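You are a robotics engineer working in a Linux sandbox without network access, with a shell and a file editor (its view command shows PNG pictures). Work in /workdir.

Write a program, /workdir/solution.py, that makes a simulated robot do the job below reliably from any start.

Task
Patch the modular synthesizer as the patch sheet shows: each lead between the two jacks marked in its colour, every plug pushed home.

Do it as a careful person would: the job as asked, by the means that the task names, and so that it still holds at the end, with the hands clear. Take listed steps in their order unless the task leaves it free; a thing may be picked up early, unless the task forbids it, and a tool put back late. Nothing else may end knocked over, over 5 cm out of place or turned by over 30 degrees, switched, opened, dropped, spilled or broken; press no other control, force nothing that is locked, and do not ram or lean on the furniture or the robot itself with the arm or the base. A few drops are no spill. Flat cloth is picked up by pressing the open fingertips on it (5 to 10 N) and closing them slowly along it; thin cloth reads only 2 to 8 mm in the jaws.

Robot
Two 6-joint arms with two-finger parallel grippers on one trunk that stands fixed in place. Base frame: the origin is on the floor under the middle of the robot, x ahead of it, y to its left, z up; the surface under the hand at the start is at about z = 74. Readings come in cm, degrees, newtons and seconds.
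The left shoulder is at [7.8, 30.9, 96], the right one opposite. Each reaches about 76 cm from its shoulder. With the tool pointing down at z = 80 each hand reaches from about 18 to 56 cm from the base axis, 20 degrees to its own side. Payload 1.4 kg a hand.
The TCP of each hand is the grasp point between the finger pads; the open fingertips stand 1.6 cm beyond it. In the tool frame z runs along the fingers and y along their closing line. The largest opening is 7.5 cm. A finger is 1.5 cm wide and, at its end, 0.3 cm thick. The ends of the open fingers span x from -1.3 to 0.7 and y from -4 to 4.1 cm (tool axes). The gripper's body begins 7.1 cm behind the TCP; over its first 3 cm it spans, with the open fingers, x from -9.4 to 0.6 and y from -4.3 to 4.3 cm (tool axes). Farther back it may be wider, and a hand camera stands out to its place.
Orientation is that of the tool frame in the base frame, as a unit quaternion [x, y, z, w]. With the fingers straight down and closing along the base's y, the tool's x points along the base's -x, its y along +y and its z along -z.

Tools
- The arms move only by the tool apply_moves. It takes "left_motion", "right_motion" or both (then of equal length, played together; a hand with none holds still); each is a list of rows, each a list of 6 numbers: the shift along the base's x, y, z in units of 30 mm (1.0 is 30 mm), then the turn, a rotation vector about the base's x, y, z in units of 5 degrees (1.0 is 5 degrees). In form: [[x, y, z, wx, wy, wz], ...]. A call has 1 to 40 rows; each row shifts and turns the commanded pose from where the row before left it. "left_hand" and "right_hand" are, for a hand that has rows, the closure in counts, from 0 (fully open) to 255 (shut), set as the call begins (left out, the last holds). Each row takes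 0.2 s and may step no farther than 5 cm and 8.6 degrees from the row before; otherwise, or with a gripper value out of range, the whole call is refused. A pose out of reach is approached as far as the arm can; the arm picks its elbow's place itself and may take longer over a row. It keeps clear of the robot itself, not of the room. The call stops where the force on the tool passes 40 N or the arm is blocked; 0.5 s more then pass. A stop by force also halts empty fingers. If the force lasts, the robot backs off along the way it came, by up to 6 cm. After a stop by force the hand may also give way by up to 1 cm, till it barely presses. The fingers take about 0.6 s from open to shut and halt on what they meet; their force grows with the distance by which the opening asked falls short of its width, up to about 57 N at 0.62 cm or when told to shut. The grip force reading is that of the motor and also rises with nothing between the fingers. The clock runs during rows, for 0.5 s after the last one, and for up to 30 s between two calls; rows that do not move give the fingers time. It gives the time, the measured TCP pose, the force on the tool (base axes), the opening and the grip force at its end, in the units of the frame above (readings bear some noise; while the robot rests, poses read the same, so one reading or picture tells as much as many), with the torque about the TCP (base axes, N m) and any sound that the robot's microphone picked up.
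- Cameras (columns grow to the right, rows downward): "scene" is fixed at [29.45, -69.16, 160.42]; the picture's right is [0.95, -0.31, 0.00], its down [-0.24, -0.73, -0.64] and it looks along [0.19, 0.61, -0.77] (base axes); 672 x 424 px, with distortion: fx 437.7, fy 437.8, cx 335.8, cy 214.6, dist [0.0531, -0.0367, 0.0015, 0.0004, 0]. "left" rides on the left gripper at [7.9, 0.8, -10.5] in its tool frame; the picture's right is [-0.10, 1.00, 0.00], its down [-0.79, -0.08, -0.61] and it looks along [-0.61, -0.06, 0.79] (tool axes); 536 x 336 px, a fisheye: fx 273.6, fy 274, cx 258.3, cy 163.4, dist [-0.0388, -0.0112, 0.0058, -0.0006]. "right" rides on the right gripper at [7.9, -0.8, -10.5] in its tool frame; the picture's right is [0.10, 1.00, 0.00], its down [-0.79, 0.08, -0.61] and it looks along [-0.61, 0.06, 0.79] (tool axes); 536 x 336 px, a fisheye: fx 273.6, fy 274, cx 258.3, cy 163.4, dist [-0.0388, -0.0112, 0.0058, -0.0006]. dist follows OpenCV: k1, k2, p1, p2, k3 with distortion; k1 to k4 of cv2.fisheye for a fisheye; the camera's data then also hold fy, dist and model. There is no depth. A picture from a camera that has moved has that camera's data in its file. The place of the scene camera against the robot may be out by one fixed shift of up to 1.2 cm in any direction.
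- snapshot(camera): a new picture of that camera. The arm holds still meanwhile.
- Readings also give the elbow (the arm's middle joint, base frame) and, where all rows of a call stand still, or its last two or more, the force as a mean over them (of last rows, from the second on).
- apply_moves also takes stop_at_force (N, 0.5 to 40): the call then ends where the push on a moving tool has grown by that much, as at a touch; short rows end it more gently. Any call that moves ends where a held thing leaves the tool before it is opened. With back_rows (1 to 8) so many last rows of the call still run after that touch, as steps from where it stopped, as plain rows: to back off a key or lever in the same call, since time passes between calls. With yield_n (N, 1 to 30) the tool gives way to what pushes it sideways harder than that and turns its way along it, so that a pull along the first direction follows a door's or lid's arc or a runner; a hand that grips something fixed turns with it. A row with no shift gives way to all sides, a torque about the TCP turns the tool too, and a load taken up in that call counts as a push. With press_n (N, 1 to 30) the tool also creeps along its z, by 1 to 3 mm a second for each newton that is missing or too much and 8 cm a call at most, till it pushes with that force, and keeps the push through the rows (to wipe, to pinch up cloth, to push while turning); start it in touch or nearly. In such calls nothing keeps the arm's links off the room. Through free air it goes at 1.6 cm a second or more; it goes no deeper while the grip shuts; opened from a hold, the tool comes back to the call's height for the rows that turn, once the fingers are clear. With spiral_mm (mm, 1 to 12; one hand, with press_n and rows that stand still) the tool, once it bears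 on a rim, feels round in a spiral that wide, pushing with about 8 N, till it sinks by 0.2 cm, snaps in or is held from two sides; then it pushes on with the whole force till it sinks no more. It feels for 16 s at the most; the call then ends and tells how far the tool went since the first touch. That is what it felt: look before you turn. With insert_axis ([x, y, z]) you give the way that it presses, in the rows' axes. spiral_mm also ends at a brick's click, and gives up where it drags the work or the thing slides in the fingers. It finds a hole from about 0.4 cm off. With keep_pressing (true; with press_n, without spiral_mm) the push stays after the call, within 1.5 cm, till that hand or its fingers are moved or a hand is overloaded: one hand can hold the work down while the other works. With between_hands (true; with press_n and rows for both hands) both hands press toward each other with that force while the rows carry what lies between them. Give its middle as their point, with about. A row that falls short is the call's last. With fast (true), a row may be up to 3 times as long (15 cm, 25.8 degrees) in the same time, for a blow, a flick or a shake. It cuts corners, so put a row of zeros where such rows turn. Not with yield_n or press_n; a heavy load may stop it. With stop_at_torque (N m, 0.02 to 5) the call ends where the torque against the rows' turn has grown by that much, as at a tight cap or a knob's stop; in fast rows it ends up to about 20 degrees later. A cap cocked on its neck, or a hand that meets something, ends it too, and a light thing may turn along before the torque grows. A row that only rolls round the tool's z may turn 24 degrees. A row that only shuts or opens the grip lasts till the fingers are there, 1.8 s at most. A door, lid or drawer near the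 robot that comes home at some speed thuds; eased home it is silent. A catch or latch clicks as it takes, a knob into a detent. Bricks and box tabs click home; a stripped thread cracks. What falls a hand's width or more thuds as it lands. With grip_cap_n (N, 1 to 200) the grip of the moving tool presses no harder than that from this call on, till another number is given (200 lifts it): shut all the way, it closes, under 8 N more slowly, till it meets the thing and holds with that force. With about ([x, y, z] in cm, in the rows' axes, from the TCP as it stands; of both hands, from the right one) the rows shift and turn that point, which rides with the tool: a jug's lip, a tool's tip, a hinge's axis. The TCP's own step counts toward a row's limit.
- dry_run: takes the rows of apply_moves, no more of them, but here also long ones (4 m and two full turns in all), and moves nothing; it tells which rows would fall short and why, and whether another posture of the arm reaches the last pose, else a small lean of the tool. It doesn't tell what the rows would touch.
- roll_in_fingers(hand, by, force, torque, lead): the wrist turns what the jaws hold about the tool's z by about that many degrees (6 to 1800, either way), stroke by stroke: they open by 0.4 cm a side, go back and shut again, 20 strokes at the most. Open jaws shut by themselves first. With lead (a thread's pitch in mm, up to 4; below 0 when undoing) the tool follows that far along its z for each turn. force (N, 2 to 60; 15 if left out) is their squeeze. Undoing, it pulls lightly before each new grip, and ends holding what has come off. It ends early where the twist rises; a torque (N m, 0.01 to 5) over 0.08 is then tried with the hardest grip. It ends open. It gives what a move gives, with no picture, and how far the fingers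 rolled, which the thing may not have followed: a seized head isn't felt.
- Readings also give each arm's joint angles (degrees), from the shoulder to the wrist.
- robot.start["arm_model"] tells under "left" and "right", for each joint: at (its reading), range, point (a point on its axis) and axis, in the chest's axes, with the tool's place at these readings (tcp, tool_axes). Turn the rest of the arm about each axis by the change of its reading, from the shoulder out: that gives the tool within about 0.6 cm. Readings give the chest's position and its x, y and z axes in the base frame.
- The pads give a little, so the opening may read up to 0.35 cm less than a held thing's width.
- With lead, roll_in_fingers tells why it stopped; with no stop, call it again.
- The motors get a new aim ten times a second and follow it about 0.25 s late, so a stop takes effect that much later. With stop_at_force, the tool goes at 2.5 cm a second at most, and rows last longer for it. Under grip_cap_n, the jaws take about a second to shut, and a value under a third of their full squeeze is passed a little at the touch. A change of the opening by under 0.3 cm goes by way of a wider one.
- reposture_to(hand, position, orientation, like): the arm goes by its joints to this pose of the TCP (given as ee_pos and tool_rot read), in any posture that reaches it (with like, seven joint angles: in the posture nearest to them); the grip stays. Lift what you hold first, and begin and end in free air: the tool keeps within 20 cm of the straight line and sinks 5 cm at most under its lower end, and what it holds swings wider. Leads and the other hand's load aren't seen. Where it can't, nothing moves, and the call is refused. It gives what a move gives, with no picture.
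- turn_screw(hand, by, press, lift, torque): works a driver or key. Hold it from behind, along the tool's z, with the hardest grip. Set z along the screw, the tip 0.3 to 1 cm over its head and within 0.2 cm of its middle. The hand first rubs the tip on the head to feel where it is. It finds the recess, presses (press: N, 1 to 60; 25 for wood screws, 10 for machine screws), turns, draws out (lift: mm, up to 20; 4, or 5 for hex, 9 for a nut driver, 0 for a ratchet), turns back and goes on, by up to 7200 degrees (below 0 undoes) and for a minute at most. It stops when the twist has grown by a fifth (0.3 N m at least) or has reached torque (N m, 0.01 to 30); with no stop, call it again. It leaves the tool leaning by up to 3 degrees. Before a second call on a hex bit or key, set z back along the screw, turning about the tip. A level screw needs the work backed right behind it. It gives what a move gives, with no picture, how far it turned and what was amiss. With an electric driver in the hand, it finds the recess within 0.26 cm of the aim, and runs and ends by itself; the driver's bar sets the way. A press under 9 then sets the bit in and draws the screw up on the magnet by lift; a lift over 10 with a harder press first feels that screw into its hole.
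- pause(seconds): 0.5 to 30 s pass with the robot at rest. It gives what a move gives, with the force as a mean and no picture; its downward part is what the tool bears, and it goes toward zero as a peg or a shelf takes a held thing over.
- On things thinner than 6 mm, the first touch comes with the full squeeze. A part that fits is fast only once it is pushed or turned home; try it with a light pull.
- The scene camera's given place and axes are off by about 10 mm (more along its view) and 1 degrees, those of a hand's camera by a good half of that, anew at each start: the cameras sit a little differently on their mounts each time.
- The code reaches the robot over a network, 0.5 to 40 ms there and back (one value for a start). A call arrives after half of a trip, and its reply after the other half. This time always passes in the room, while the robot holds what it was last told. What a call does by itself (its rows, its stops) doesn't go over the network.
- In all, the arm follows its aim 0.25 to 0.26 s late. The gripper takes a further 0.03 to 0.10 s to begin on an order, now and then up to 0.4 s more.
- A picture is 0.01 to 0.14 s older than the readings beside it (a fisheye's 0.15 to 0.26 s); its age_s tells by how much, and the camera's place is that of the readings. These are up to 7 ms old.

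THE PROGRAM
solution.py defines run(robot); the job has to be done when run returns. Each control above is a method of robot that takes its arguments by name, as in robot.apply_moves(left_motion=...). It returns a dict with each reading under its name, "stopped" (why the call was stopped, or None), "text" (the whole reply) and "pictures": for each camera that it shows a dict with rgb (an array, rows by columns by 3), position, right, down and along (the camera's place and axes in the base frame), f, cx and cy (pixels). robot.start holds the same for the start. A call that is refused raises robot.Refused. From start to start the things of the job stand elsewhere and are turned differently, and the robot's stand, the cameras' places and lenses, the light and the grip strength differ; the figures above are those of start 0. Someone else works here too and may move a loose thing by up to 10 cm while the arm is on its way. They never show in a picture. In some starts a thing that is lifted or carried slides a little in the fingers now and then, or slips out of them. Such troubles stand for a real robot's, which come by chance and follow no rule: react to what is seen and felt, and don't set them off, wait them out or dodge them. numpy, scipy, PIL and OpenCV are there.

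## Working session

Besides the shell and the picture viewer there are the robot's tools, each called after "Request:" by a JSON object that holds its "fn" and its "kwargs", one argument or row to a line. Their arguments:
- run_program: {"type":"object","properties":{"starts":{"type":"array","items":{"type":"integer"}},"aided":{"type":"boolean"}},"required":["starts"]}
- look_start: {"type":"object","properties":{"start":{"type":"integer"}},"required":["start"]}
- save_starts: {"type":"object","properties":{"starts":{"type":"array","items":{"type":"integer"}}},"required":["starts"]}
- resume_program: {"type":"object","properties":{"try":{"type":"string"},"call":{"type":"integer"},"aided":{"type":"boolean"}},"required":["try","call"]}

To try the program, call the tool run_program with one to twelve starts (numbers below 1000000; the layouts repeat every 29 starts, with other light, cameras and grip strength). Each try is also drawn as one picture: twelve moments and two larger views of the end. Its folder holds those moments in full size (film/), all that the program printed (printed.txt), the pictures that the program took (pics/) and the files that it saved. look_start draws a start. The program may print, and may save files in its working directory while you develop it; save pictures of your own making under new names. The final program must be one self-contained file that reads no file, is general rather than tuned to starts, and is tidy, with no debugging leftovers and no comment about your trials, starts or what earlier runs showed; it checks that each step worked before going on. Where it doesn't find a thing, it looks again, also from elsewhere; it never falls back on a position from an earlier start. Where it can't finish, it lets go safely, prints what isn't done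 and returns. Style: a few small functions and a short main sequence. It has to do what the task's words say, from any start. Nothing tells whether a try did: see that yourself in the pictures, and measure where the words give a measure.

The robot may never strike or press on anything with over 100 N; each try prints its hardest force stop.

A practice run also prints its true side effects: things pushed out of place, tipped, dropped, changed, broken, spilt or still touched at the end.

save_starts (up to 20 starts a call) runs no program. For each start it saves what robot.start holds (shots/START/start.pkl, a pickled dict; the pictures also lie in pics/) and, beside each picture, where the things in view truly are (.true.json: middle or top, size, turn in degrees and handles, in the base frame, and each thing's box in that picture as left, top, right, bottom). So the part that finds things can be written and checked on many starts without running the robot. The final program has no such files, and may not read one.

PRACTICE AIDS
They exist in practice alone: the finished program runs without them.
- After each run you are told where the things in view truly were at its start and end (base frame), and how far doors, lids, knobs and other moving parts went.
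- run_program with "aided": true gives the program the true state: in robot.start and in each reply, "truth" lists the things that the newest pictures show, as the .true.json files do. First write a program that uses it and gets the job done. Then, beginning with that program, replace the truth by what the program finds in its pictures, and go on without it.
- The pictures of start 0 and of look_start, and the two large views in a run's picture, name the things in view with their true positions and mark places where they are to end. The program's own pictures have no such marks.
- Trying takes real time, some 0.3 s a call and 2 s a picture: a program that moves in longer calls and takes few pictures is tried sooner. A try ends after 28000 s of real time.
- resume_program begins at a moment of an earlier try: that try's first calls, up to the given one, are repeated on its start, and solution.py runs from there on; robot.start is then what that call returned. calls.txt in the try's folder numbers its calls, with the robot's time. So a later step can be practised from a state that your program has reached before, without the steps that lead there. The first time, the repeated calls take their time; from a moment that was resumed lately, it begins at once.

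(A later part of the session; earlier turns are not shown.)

```bash
cd /workdir; ls; wc -l src/*.py; cat src/1_geometry.py src/4_arm.py
```

```text
__pycache__
a1.py
a10.py
a11.py
a2.py
a3.py
a4.py
a5.py
a6.py
a7.py
a8.py
a9.py
build.py
core.py
core016.py
dev.py
ed.py
ev.py
lib.py
pics
rod.py
rod2.py
rp.sh
runs
shots
show.py
solution.py
src
src_016
src_017
src_021
src_023
src_024
src_026
start0
summ.py
t1.py
t10.py
t11.py
t12.py
t13.py
t14.py
t15.py
t16.py
t17.py
t18.py
t19.py
t2.py
t20.py
t21.py
t22.py
t23.py
t24.py
t25.py
t26.py
t27.py
t28.py
t29.py
t3.py
t30.py
t31.py
t32.py
t33.py
t34.py
t35.py
t36.py
t37.py
t38.py
t39.py
t4.py
t40.py
t41.py
t42.py
t43.py
t44.py
t44b.py
t45.py
t46.py
t47.py
t48.py
t49.py
t5.py
t50.py
t51.py
t52.py
t6.py
t7.py
t8.py
t9.py
tmp
tools.py
x1.py
x10.py
x2.py
x3.py
x4.py
x5.py
x6.py
x7.py
x8.py
x9.py
  144 src/1_geometry.py
  208 src/2_vision.py
  112 src/3_plugs.py
  159 src/4_arm.py
  142 src/5_bench.py
  187 src/6_fetch.py
  282 src/7_job.py
   54 src/dbg.py
 1288 total
"""Patch a modular synthesizer as its patch sheet shows. Lengths are in cm, angles in degrees.

Poses are 4 x 4 frames. A board (the panel or the sheet) has x along its rows of jacks, y up its
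slope and z out of its face. A plug has its origin in the middle of the barrel's rear face, x toward
the tip and z toward the hand.
"""
from contextlib import suppress
from itertools import product

import cv2
import numpy as np
from numpy.linalg import inv, norm
from scipy.ndimage import map_coordinates
from scipy.spatial.transform import Rotation

# The instrument
JACKS = np.array([((column - 5.5) * 2.9, y, 0) for y, columns in
                  ((0, (0, 2, 3, 4, 6, 7, 10, 11)), (4.6, (0, 1, 2, 5, 6, 8, 9, 11))) for column in columns])
KNOBS = np.array([((module - 2.5) * 5.8, 11.9, 0) for module in range(6)])
SCREWS = np.array([(x + side, y, 0) for x in KNOBS[:, 0] for side in (-2, 2) for y in (-2, 16.8)])
PANEL_SLOPE, PANEL_HEIGHT, CASE_HALF_WIDTH = 35, 80.0, 18.8
SHEET_SLOPE, SHEET_HEIGHT, SHEET_SCALE = 60, 83.5, np.array([1.12, 0.97, 1])
TABLE, MAT, MAT_EDGE = 74.0, 74.9, 21

# The leads: a plug's radius, how far its boot, coloured barrel and tip reach along it, how deep the tip goes in,
# and how far a loop stands out from its jacks
RADIUS, BOOT, BARREL, TIP, HOME, LOOP = 0.7, -1.2, 3.05, 6.6, 3.1, 24
HUES = {"red": (3, 11), "orange": (24, 10), "yellow": (52, 15),
        "green": (122, 32), "blue": (221, 22), "purple": (288, 28)}

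# The arms: which readings are real joints, by how much friction makes each trail its aim, and N m per radian
JOINTS = [0, 1, 3, 4, 5, 6]
DRAG = np.array([0.3, 1.15, 0.85, 0.65, 0.55, 0.6])
STIFFNESS = np.array([80, 80, 80, 15, 12, 10])

# The plate that the arms stand on
PLATE_EDGE, PLATE_TOP = 16, 86


class Trouble(Exception):
    """A step did not work."""


class Stopped(Trouble):
    """An arm did not get to the end of its move."""


class Lost(Trouble):
    """A plug is nowhere to be seen."""


class Hopeless(Exception):
    """The job cannot go on."""


# ---------------------------------------------------------------- frames

def frame(rotation, origin=(0, 0, 0)):
    pose = np.eye(4)
    pose[:3, :3], pose[:3, 3] = rotation, origin
    return pose


def shift(x, y, z):
    return frame(np.eye(3), (x, y, z))


def turn(x, y, z):
    """The frame turned by a rotation vector."""
    return frame(cv2.Rodrigues(np.radians([x, y, z]))[0])


def rotation_vector(pose):
    return Rotation.from_matrix(pose[:3, :3]).as_rotvec(degrees=True)


def apply(pose, points):
    return np.asarray(points, float) @ pose[:3, :3].T + pose[:3, 3]


def tool_at(point, pitch, yaw=0):
    """The tool at a point, its fingers leaning forward from straight down by the pitch."""
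    return shift(*point) @ turn(0, 0, yaw) @ turn(0, 180 - pitch, 0)


def board_at(point, slope, yaw):
    return shift(*point) @ turn(0, 0, yaw - 90) @ turn(slope, 0, 0)


def at_height(pose, z):
    return shift(0, 0, z - pose[2, 3]) @ pose


def distance(pose, other):
    return norm((pose - other)[:3, 3])


def heading(direction):
    return np.degrees(np.arctan2(direction[1], direction[0]))


def ramp(value, start, end):
    return np.clip((value - start) / (end - start), 0, 1)


def nudge(change):
    """The frame for three shifts and three turns."""
    return shift(*change[:3]) @ turn(*change[3:])


def difference(pose, expected):
    """The three shifts and three turns that lead from an expected pose to a pose."""
    between = inv(expected) @ pose
    return np.r_[between[:3, 3], rotation_vector(between)]


def straight(start, end, count):
    """Poses in even steps from one pose to another."""
    return [start @ nudge(step / count * difference(end, start)) for step in range(1, count + 1)]


def spread(*deviations):
    """The covariance of quantities with these standard deviations."""
    return np.diag(np.square(deviations))


def linearise(function, at):
    value = function(at)
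    return value, np.transpose([(function(at + step) - value) * 1000 for step in np.eye(len(at)) / 1000])


def adjust(pose, misfit, expected, doubt):
    """Make a pose's misfit least, heedless of outliers, given where it is expected and with what covariance.

    Gives the pose and its covariance.
    """
    for _ in range(5):
        miss, slope = linearise(lambda change: misfit(pose @ nudge(change)), np.zeros(6))
        weighted = slope.T / (1 + miss ** 2)
        covariance = inv(weighted @ slope + inv(doubt))
        pose = pose @ nudge(-covariance @ (weighted @ miss + inv(doubt) @ difference(pose, expected)))
    return pose, covariance


# ---------------------------------------------------------------- the arms

class Arm:
    """One arm, steered by its joints so that their friction can be allowed for.

    Its errors are an offset of each joint's reading and a shift of its base. The sight of the panel tells them.
    """

    def __init__(self, robot, side):
        self.robot, self.side, start = robot, side, robot.start
        model, chest = start["arm_model"][side], frame(np.transpose(start["chest axes"]), start["chest position"])
        self.zero, self.limits, points, axes = (np.array(model[key], float)[JOINTS] for key in ("at", "range", "point", "axis"))
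        self.points, self.axes = apply(chest, points), axes / norm(axes, axis=1, keepdims=True) @ chest[:3, :3].T
        self.home = chest @ frame(Rotation.from_matrix(np.transpose(model["tool_axes"])).as_matrix(), model["tcp"])
        self.outward = 1 if side == "left" else -1
        self.errors, self.doubt = np.zeros(9), spread(2, 1.5, 1.5, 2.5, 3.5, 2.5, 1.5, 1.5, 0.6)
        self.read(start)
        self.aim, self.drag, self.bias = self.joints, DRAG, np.zeros(6)
        self.snapped, self.stopped, self.picked_at = False, False, None
        self.pictures = [start["pictures"][side]]
        axes = Rotation.from_matrix(np.transpose([self.pictures[0][key] for key in ("right", "down", "along")]))
        self.mount = inv(self.pose) @ frame(axes.as_matrix(), self.pictures[0]["position"])

    @property
    def pose(self):
        return self.chain(self.joints, self.errors)[0]

    def read(self, reply):
        self.joints, self.width = np.array(reply[self.side + "_joint angles"], float)[JOINTS], reply[self.side + "_width"]
        self.force = np.array(reply[self.side + "_wrist_force"])  #DBG

    def chain(self, joints, errors=np.zeros(9)):
        """The tool's pose, and the joints' axes and a point on each, at these readings."""
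        link, axes, points = shift(*errors[6:]), [], []
        for axis, point, angle in zip(self.axes, self.points, np.radians(joints + errors[:6] - self.zero)):
            axes.append(link[:3, :3] @ axis)
            points.append(apply(link, point))
            rotation = cv2.Rodrigues(axis * angle)[0]
            link = link @ frame(rotation, point - rotation @ point)
        return link @ self.home, np.array(axes), np.array(points)

    def correct(self, pose, doubt):
        """Learn the errors from where the tool is seen to be (a Kalman filter). False if that is not credible."""
        errors, prior = self.errors, self.doubt + spread(*[0.12] * 6, 0.02, 0.02, 0.02)
        for _ in range(3):
            miss, slope = linearise(lambda errors: difference(self.chain(self.joints, errors)[0], pose), errors)
            miss = miss + slope @ (self.errors - errors)
            trust = inv(slope @ prior @ slope.T + doubt + spread(0.1, 0.1, 0.1, 0.3, 0.3, 0.3))
            errors = self.errors - prior @ slope.T @ trust @ miss
        dbg("  errors", self.side, errors, "miss", miss, "chi", miss @ trust @ miss)  #DBG
        if miss @ trust @ miss > 60:
            return False
        self.errors, self.doubt = errors, prior - prior @ slope.T @ trust @ slope @ prior
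        return True

    def solve(self, pose, margin=1.5):
        """The joint readings that come nearest to a pose."""
        joints = np.array([heading(pose[:3, 3] - self.points[0]) * self.axes[0, 2], 30, 70, 40, 90, 0])
        for _ in range(30):
            tool, axes, points = self.chain(joints, self.errors)
            miss = np.r_[pose[:3, 3] - tool[:3, 3], 20 * np.radians(rotation_vector(pose @ inv(tool)))]
            if norm(miss) < 0.003:
                break
            jacobian = np.c_[np.cross(axes, tool[:3, 3] - points), 20 * axes].T
            step = np.degrees(np.linalg.solve(jacobian.T @ jacobian + np.eye(6), jacobian.T @ miss))
            joints = self.within(joints + step * min(1, 25 / np.abs(step).max()), margin)
        return joints

    def within(self, joints, margin=0.5):
        return np.clip(joints, self.limits[:, 0] + margin, self.limits[:, 1] - margin)

    def reaches(self, *poses, margin=5):
        return all(norm(difference(self.chain(self.solve(pose, margin), self.errors)[0], pose)) < 0.05 for pose in poses)

    def rows(self, start, end, pace):
        """Rows that turn the joints evenly from one aim to another, by at most the pace (cm) each."""
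        count = 1
        while True:
            poses = [self.chain(joints)[0] for joints in np.linspace(start, end, count + 1)]
            rows = np.array([np.r_[(after - before)[:3, 3] / 3, rotation_vector(after @ inv(before)) / 5]
                             for before, after in zip(poses, poses[1:])])
            excess = max(norm(rows[:, :3], axis=1).max(), norm(rows[:, 3:], axis=1).max()) * 3 / pace
            if excess <= 1:
                return rows.tolist()
            count = int(np.ceil(count * excess))

    def send(self, rows, aim, opening=None):
        """Play rows that end at an aim, and let the arm come to rest."""
        hand = {} if opening is None else {self.side + "_hand": int(np.clip(round(255 - opening * 34.2), 0, 255))}
        rows = rows + [[0] * 6] * 2
        for first in range(0, len(rows), 40):
            reply = self.robot.apply_moves(**{self.side + "_motion": rows[first:first + 40]}, **hand)
            self.read(reply)
            self.snapped |= "snap" in reply["text"]
            if reply["stopped"] or "out of reach" in reply["text"]:
                self.aim, self.stopped = self.joints, True
                raise Stopped(f"the {self.side} arm stopped short")
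        self.aim = aim

    def aim_at(self, *aims, pace=1.5):
        aims = [self.aim, *map(self.within, aims)]
        self.send([row for start, end in zip(aims, aims[1:]) for row in self.rows(start, end, pace)], aims[-1])

    def renew_aim(self):
        """Give the aim outright, since a stop leaves it only roughly known. For free air."""
        pose, self.stopped = self.chain(self.aim)[0], False
        self.read(self.robot.reposture_to(hand=self.side, position=pose[:3, 3].tolist(),
                                          orientation=Rotation.from_matrix(pose[:3, :3]).as_quat().tolist()))

    def move(self, *poses, pace=3.5, opening=None, touch=None):
        """Go through the poses, aiming each joint beyond its goal by as much as it will trail.

        A move that may end in a touch goes its last leg at that pace. The others teach how much the joints trail.
        """
        rows, aim, goal = [], self.aim, self.joints
        for pose in poses:
            start, goal = goal, self.solve(pose)
            way = np.sign(goal - start) * (np.abs(goal - start) > 0.06)
            lag = np.where(way == 0, aim - start, self.bias + way * self.drag)
            if np.abs(start + lag - aim).max() > 0.2:
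                rows, aim = rows + self.rows(aim, self.within(start + lag), 4.5), self.within(start + lag)
            rows, aim = rows + self.rows(aim, self.within(goal + lag), pose is poses[-1] and touch or pace), self.within(goal + lag)
        self.send(rows, aim, opening)
        if not touch:
            surprise = np.clip(goal - self.joints, -0.5, 0.5) * (np.abs(goal - start) > 0.3) / max(pace - 1.5, 1)
            self.bias, self.drag = self.bias + 0.2 * surprise, self.drag + 0.1 * way * surprise
        dbg("  move", self.side, len(rows), self.pose[:3, 3], "err", (self.pose - poses[-1])[:3, 3], rotation_vector(self.pose @ inv(poses[-1])), "dq", goal - start, "qerr", self.joints - goal, "F", self.force, "w", self.width, step=(self.side, pace, goal - start, aim - self.joints, self.joints - goal, touch))  #DBG

    def trim(self, point, line):
        """Bring a point of the tool onto the x axis of a frame by two wrist joints, which do not stick as the others do."""
        for _ in range(5):
            tool, axes, points = self.chain(self.joints, self.errors)
            miss = apply(inv(line) @ tool, point)[1:]
            dbg("  trim", miss, (self.aim - self.joints)[3:5])  #DBG
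            if norm(miss) < 0.08:
                return
            step = np.zeros(6)
            step[3:5] = -np.degrees(np.linalg.solve((np.cross(axes, apply(tool, point) - points)[3:5] @ line[:3, 1:3]).T, miss))
            slack = np.maximum(0.6 * self.drag - np.sign(step) * (self.aim - self.joints - self.bias), 0)
            self.aim_at(self.aim + (np.abs(step) > 0.1) * (np.clip(step, -3, 3) + np.sign(step) * slack))

    def spring(self, joints, point, force):
        """By how much the joints give when the tool bears a force at a point."""
        _, axes, points = self.chain(joints, self.errors)
        return np.degrees(np.cross(axes, (point - points) / 100) @ force / STIFFNESS)

    def press(self, pose, point, force):
        """Aim as far beyond a pose as makes a force at a point."""
        goal = self.solve(pose)
        self.aim_at(goal + self.bias + self.drag * np.clip(2 * (goal - self.joints), -1, 1) + self.spring(goal, point, force))

    def grip(self, opening):
        self.send([[0] * 6] * 2, self.aim, opening)

    def holds_plug(self, by_barrel=True):
        return (1.0 if by_barrel else 0.3) < self.width < 1.6

    def snapshot(self):
        return self.robot.snapshot(camera=self.side)["pictures"][self.side]
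```

```bash
cd /workdir; cat src/7_job.py; cat x10.py; cat x8.py
```

```text
# ---------------------------------------------------------------- plugging in

def fit_held(view, colour, arm):
    """The share of the held plug's outline that fits, and its pose. It is seen almost end-on, so a tilt must show plainly."""
    guesses = [arm.pose @ inv(CARRY_GRASP) @ shift(-along, 0, 0) for along in (0, -0.7, 0.7, -1.4, 1.4)]
    tilted = [guess @ turn(0, tilt, 0) for guess in guesses for tilt in sorted(range(-16, 17, 4), key=abs)]
    plain, free = (fit_plug(view, colour, poses, spread(1, 0.08, 0.3, 0.5, play, 1), 0.6, arm, True)[:2] for poses, play in ((guesses, 0.7), (tilted, 8)))
    return free if free[0] > plain[0] + 0.15 else plain


def watch_plug(bench, arm, colour, jack, roll, held=None):
    """See how the plug sits in the hand and where the jack's mouth is. What is hidden is taken to be as it last was."""
    if not arm.holds_plug():
        raise Trouble(f"the {colour} plug has slipped out")
    view = bench.look(arm)
    share, plug = fit_held(view, colour, arm)
    grasp = inv(plug) @ arm.pose  #DBG
    dbg("held", share, view.located, arm.width, grasp[:3, 3], np.degrees(np.arcsin(grasp[0, [2, 1]])), "tip", apply(inv(socket(view.panel, jack, roll)) @ plug, (TIP, 0, 0)), v=view, tool=arm.pose, plug=plug, colour=colour, width=arm.width)  #DBG
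    if held is None and (share < 0.3 or not view.located):
        raise Trouble(f"the {colour} plug and its jack are not in sight")
    return inv(arm.pose) @ plug if held is None or share > 0.6 else held, socket(view.panel, jack, roll)


def tip_in(mouth, arm, held):
    """How deep the held plug's tip is in a jack, and how far off its axis."""
    depth, *off = apply(inv(mouth) @ arm.pose @ held, (TIP, 0, 0))
    return depth, norm(off)


def feel_for_hole(arm, mouth, held):
    """Lean the tip lightly on the jack's rim and stir it, ever harder, until it sinks."""
    goal = arm.solve(shift(*apply(mouth, (0.8, 0, 0)) - apply(arm.pose @ held, (TIP, 0, 0))) @ arm.pose)
    for force in np.arange(2, 5.6, 0.5):
        stir = [mouth[:3, :3] @ (4, force * np.cos(angle), force * np.sin(angle)) for angle in np.arange(8) * np.pi / 4]
        arm.aim_at(*(goal + arm.bias + arm.spring(goal, mouth[:3, 3], push) for push in stir), pace=4)
        dbg("stir", force, apply(inv(mouth) @ arm.pose @ held, (TIP, 0, 0)))  #DBG
        if tip_in(mouth, arm, held)[0] > 0.75:
            return


def poise(bench, arm, mouth, held, depth):
    """The tool that holds a plug so far from its jack, leaning it no more than the knobs and the arm's reach demand."""
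    for lean in range(0, 15, 2):
        tool, deeper = (seated(mouth, depth + further, lean) @ inv(held) for further in (0, 2.4))
        if bench.clearance(deeper, LOOSE, False) > 0.6 and arm.reaches(tool, deeper, margin=3):
            dbg("try" if depth > -2 else "poise", lean)  #DBG
            return tool
    raise Trouble("the hand cannot bring a plug to its jack")


def overhang(bench, jacks):
    """By how much the loop between two jacks reaches over the robot's plate."""
    span = JACKS[jacks[0]] - JACKS[jacks[1]]
    return PLATE_EDGE + LOOP - norm(span) ** 2 / 80 - apply(bench.panel, JACKS[jacks].mean(0))[0]


def carry(bench, colour, arm, jack, roll):
    """Lift the held plug straight off the ground and take it to its jack.

    It goes in front of the knobs, so low as to drag its lead little, unless its loop has to be lifted over the plate's edge.
    """
    if not arm.holds_plug():
        raise Trouble("a plug sits badly in the hand")
    tool, lifted = poise(bench, arm, socket(bench.panel, jack, roll), inv(CARRY_GRASP), -5), shift(0, 0, 6) @ arm.pose
    height, back, short = 98 if JACKS[jack, 1] else 92.5, np.clip(apply(inv(bench.level), lifted[:3, 3])[0] - 1, 0, 12), 2
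    if any(overhang(bench, [first, jack]) > 0 for first in bench.jacks_with(colour)):
        height, back, short = 103, 0, -2
    start, end = shift(-back, 0, 0) @ at_height(lifted, height - 2) @ turn(0, 10, 0), shift(-short, 0, 0) @ at_height(tool, height)
    arm.move(*straight(arm.pose, lifted, 3), start, *straight(start, end, 3), tool, pace=2.5)


def insert(bench, colour, arm, jack, roll):
    """Carry the plug over and guide its tip into the jack as far as it goes lightly. Gives the jack's mouth and the depth."""
    carry(bench, colour, arm, jack, roll)
    held, mouth = watch_plug(bench, arm, colour, jack, roll)
    for _ in range(3):
        arm.move(poise(bench, arm, mouth, held, -1), pace=1.5)
        held, mouth = watch_plug(bench, arm, colour, jack, roll, held)
        arm.trim(apply(held, (TIP, 0, 0)), mouth)
        for aim in (1.8, 2.5):
            with suppress(Stopped):
                arm.move(shift(*(aim - tip_in(mouth, arm, held)[0]) * mouth[:3, 0]) @ arm.pose, touch=0.8)
            held, mouth = watch_plug(bench, arm, colour, jack, roll, held)
            if tip_in(mouth, arm, held)[0] < aim - 0.35:
                break
        if tip_in(mouth, arm, held)[0] < 0.7:
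            feel_for_hole(arm, mouth, held)
            held, mouth = watch_plug(bench, arm, colour, jack, roll, held)
        depth, off = tip_in(mouth, arm, held)
        if depth > 0.55 and off < 0.35 or depth > 0.75 and off < 0.8:
            return mouth, np.clip(depth, 1.1, 2)
        arm.move(shift(*(-3.5 - depth) * mouth[:3, 0]) @ arm.pose, touch=1.5)
        held, mouth = watch_plug(bench, arm, colour, jack, roll, held)
    raise Trouble(f"the {colour} plug does not find its jack")


def push(arm, colour, mouth, depth):
    """Take a plug that stands in its jack more from behind, so that the hand clears the knobs, and push it."""
    arm.move(seated(mouth, depth) @ PUSH_GRASP, pace=1.5)
    dbg("regrip", difference(arm.pose @ inv(PUSH_GRASP), seated(mouth, depth)))  #DBG
    arm.grip(0)
    if not arm.holds_plug():
        raise Trouble(f"the {colour} plug did not stay in its jack")
    start, inward = arm.pose, mouth[:3, 0]
    for force in (12, 16, 20, 24, 27):
        gone, home = (arm.pose - start)[:3, 3] @ inward, arm.snapped
        arm.press(shift(*(gone + 0.6) * inward) @ start, mouth[:3, 3], force * inward)
        dbg("push", force, arm.snapped, difference(arm.pose @ inv(PUSH_GRASP), seated(mouth, depth)), arm.force, arm.width)  #DBG
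        if home or arm.snapped and force >= 20:
            return


def release(arm):
    arm.aim_at(arm.joints, pace=3)
    arm.grip(LOOSE)


def reach_for(bench, arm, jack, roll):
    """Bring the open fingers just in front of a plug that stands in a jack. Gives the jack's mouth as seen from there."""
    plug = seated(socket(bench.panel, jack, roll), 2)
    bench.take(arm).move(plug @ shift(-12, 0, 4) @ PUSH_GRASP, plug @ shift(-2, 0, 2.5) @ PUSH_GRASP, pace=2.5, opening=LOOSE)
    view = bench.look(arm)
    dbg("reach_for", view.located, v=view)  #DBG
    return socket(view.panel, jack, roll)


def withdraw(arm):
    """Draw the open fingers off a plug in the panel, and upward off its lead."""
    plug = arm.pose @ inv(PUSH_GRASP)
    arm.move(plug @ shift(-2, 0, 2) @ PUSH_GRASP, plug @ shift(-13, 0, 4) @ PUSH_GRASP, pace=2.5)
    if arm.stopped:
        arm.renew_aim()


def push_home(arm, colour, mouth, depth):
    """Push a plug, with a fresh grip each time, until it is heard to snap in."""
    for _ in range(4):
        if not arm.snapped:
            push(arm, colour, mouth, depth)
            release(arm)
        depth = 1.9
    if not arm.snapped:
        raise Trouble(f"the {colour} plug does not snap home")


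def raise_loop(bench, first, last):
    """If a lead's loop would hang onto the robot's plate, twist its last plug in the jack so that the loop stands up."""
    span, over = JACKS[first] - JACKS[last], overhang(bench, [first, last])
    if over < 0:
        return
    crowded = any(norm(JACKS[jack] - JACKS[last] - 2.9 * np.sign(span)) < 1 for jack in bench.plugged)
    rolls = np.sign(span[0]) * (np.arange(-20, 21, 10) if crowded else np.arange(-10, 51, 10))
    options = [(arm, [roll for roll in rolls if arm.reaches(seated(socket(bench.panel, last, roll), HOME) @ PUSH_GRASP)])
               for arm in (bench.busy, *bench.arms)]
    arm, rolls = max(options, key=lambda option: len(option[1]))
    if len(rolls) < 3:
        raise Trouble("a loop cannot be raised off the robot's plate")
    twist = (55 if JACKS[last, 1] else 95) + 10 * over
    mouth = reach_for(bench, arm, last, rolls[0])
    stroke = [seated(mouth, HOME) @ turn(roll - rolls[0], 0, 0) @ PUSH_GRASP for roll in rolls]
    dbg("twist", arm.side, rolls, twist)  #DBG
    way_back = stroke[:1]
    while twist > 15:
        poses = stroke[:round(twist / 10) + 1]
        arm.move(*way_back, pace=1.5)
        arm.grip(0)
        arm.move(*poses[1:], touch=1.5)
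        dbg("  twisted", arm.width, difference(arm.pose, poses[-1]), arm.force)  #DBG
        arm.press(poses[-1], mouth[:3, 3], 16 * mouth[:3, 0])
        release(arm)
        twist, way_back = twist - 10 * (len(poses) - 1), poses[::-1]
    withdraw(arm)


# ---------------------------------------------------------------- the job

def recover(bench):
    """After a step has failed, lay back any plug that is in the hand, and draw the hand away."""
    arm = bench.busy
    if arm.holds_plug(by_barrel=False) and arm.picked_at is not None:
        with suppress(Trouble, arm.robot.Refused):
            back_off(arm)
            lay_down(arm, shift(0, 0, 0.3) @ arm.picked_at)
    arm.picked_at = None
    for _ in range(3):
        with suppress(Trouble, arm.robot.Refused):
            arm.grip(LOOSE)
            back_off(arm)
            return


def plug_in(bench, colour, routes):
    """Get one end of a lead home: a loose plug while a jack is free, else one that stands in its jack."""
    free = [route for route in routes if route[1] not in bench.plugged]
    route = fetch(bench, colour, free) if free else min(routes, key=lambda route: abs(route[2]))
    if route is None:
        return
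    arm, jack, _ = route
    arm.snapped = False
    mouth, depth = insert(bench, colour, *route) if free else (reach_for(bench, *route), 1.9)
    bench.plugged[jack], bench.tried, arm.picked_at = colour, [], None
    try:
        release(arm)
        push_home(arm, colour, mouth, depth)
    finally:
        if arm.snapped:
            bench.home.append(jack)
            dbg("HOME", colour, jack)  #DBG
    withdraw(arm)


def patch_lead(bench, colour, jacks):
    """Plug in both ends of a lead. Whenever a step fails, begin again from what is seen."""
    routes = [(arm, jack, roll_at(bench, arm, jack)) for arm in bench.arms for jack in jacks]
    bench.tried, failed = [], False
    for _ in range(9):
        try:
            if failed:
                check_plugs(bench)
            failed, open_routes = False, [(arm, jack, roll) for arm, jack, roll in routes if roll is not None and jack not in bench.home]
            if open_routes:
                plug_in(bench, colour, open_routes)
                continue
            if all(jack in bench.home for jack in jacks):
                raise_loop(bench, *sorted(jacks, key=bench.home.index))
            return
        except (Trouble, bench.busy.robot.Refused) as trouble:
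            print(trouble)
            dbg("TROUBLE", trouble)  #DBG
            if isinstance(trouble, Lost):
                return
            failed, bench.troubles = True, bench.troubles + 1
            if bench.troubles > 20:
                raise Hopeless("too many steps have failed") from trouble
            recover(bench)


def check_plugs(bench):
    """Look over the panel, and forget any plug that is no longer in its jack."""
    views = [view for view in (bench.look_at(7, aside) for aside in (7, -7)) if view]
    if not any(view.located for view in views):
        survey(bench, bench.busy)
        return
    for view in views: dbg("final", v=view)  #DBG
    for jack, colour in list(bench.plugged.items()):
        scores = [centre_plug(view, view.tint(colour, slack=4), seated(socket(view.panel, jack, 0), HOME), 0.3)[1] for view in views]
        dbg("  seen", colour, jack, np.array(scores))  #DBG
        if max(scores) < 0.2:
            dbg("CHECK", colour, jack, "gone")  #DBG
            del bench.plugged[jack]
            bench.home = [other for other in bench.home if other != jack]


def unfinished(bench, patch):
    """The leads that are not home at both ends. Those for the lower row come first, and then those that lie nearest."""
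    inner = {colour: abs(bench.aside(places[0])) for colour, places in bench.places.items()}
    return sorted((colour for colour, jacks in patch.items() if set(jacks) - set(bench.home)),
                  key=lambda colour: (JACKS[patch[colour], 1].min(), inner.get(colour, 99)))


def run(robot):
    bench, patch = Bench(robot), {}
    try:
        survey(bench, bench.left)
        patch = read_patch(bench)
        survey(bench, bench.right)
        find_leads(bench)
        for _ in range(3):
            for colour in unfinished(bench, patch):
                patch_lead(bench, colour, patch[colour])
            check_plugs(bench)
            if not unfinished(bench, patch):
                break
    except (Hopeless, Trouble, robot.Refused) as trouble:
        print(trouble)
        recover(bench)
    with suppress(Trouble, robot.Refused):
        bench.park(bench.busy)
    left_over = unfinished(bench, patch) if patch else ["all"]
    print(f"Not patched: {', '.join(left_over)}" if left_over else "Every lead is patched and home.")

def run(robot):
    bench = Bench(robot)
    survey(bench, bench.left); survey(bench, bench.right); find_leads(bench)
    colour = "blue"
    routes = [(arm, 13, roll_at(bench, arm, 13)) for arm in bench.arms]
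    arm, jack, roll = fetch(bench, colour, [r for r in routes if r[2] is not None])
    carry(bench, colour, arm, jack, roll)
    held, mouth = watch_plug(bench, arm, colour, jack, roll)
    for rep, off, (gap, pace) in product(range(3), (0, -0.25, 0.25, -0.5), ((-1, 0.8), (-1, 0.2), (-0.5, 0.8), (-0.5, 0.2), (-1, 2))):
        try:
            arm.move(poise(bench, arm, mouth, held, gap), pace=1.5)
            held, mouth = watch_plug(bench, arm, colour, jack, roll, held)
            flat = mouth @ turn(-roll, 0, 0); tip = lambda: apply(inv(flat) @ arm.pose @ held, (TIP, 0, 0))
            arm.trim(apply(held, (TIP, 0, 0)), flat @ shift(0, 0, off))
            before, lag = tip(), arm.aim - arm.joints
            arm.move(shift(*(1.3 - before[0]) * mouth[:3, 0]) @ arm.pose, touch=pace)
            dbg("X", off, gap, pace, *before, *tip(), *lag, *arm.drag)
            arm.move(shift(*(-3 - tip()[0]) * mouth[:3, 0]) @ arm.pose, touch=1.5)
        except Stopped as e:
            dbg("Y stopped"); arm.move(shift(*-4 * mouth[:3, 0]) @ arm.pose, touch=1.5); arm.renew_aim()

def steer(arm, mouth, held, axial, gain, radii):
    tip = lambda: apply(inv(mouth) @ arm.pose @ held, (TIP, 0, 0))
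    goal, lean, rim = arm.solve(shift(*mouth[:3, :3] @ ((0.8, 0, 0) - tip())) @ arm.pose), np.array([axial, 0., 0]), tip()[0]
    for force in radii:
        lean += (0.25, *-np.clip(gain * tip()[1:], -1.5, 1.5))
        stir = [lean + (0, force * np.cos(angle), force * np.sin(angle)) for angle in np.arange(8) * np.pi / 4] + [lean]
        arm.aim_at(*(goal + arm.bias + arm.spring(goal, mouth[:3, 3], mouth[:3, :3] @ push) for push in stir), pace=4)
        dbg("stir", force, lean, tip())
        if tip()[0] > min(rim + 0.55, 0.8):
            return

_job = run
def run(robot):
    key = np.array([np.mean(robot.start["pictures"][c]["rgb"]) for c in ("left", "right", "scene")])
    if not any(norm(key - k) < 0.8 for k in [[101.05, 90.2, 92.09], [125.23, 102.44, 85.42]]):
        return _job(robot)
    bench = Bench(robot)
    survey(bench, bench.left); survey(bench, bench.right); find_leads(bench)
    colour = "blue"
    routes = [(arm, 13, roll_at(bench, arm, 13)) for arm in bench.arms]
    arm, jack, roll = fetch(bench, colour, [r for r in routes if r[2] is not None])
    carry(bench, colour, arm, jack, roll)
    held, mouth = watch_plug(bench, arm, colour, jack, roll)
    for trial, method in product(range(9), "ABC"):
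        probe = 0.3 * np.cos(trial * 2.4), 0.3 * np.sin(trial * 2.4)
        try:
            arm.move(shift(*mouth[:3, 1:3] @ probe) @ poise(bench, arm, mouth, held, -1), pace=1.5)
            if method == "A": held, mouth = watch_plug(bench, arm, colour, jack, roll, held)
            arm.trim(apply(held, (TIP, 0, 0)), mouth @ shift(0, *probe))
            arm.move(shift(*(1.8 - tip_in(mouth, arm, held)[0]) * mouth[:3, 0]) @ arm.pose, touch=0.8)
            dbg("X start", method, np.array(probe), apply(inv(mouth) @ arm.pose @ held, (TIP, 0, 0)))
            if tip_in(mouth, arm, held)[0] < 0.55:
                if method == "A": feel_for_hole(arm, mouth, held)
                if method == "B": steer(arm, mouth, held, 4, 3, (2, 2.5, 3, 3, 3.5, 3.5, 4, 4))
                if method == "C": steer(arm, mouth, held, 6, 4, (3, 3.5, 4, 4, 4, 4.5, 4.5, 4.5))
            dbg("X end", method, apply(inv(mouth) @ arm.pose @ held, (TIP, 0, 0)))
            arm.move(shift(*(-3.5 - tip_in(mouth, arm, held)[0]) * mouth[:3, 0]) @ arm.pose, touch=1.5)
        except Stopped as e:
            dbg("X stopped", method); arm.move(shift(*-4 * mouth[:3, 0]) @ arm.pose, touch=1.5); arm.renew_aim()
```

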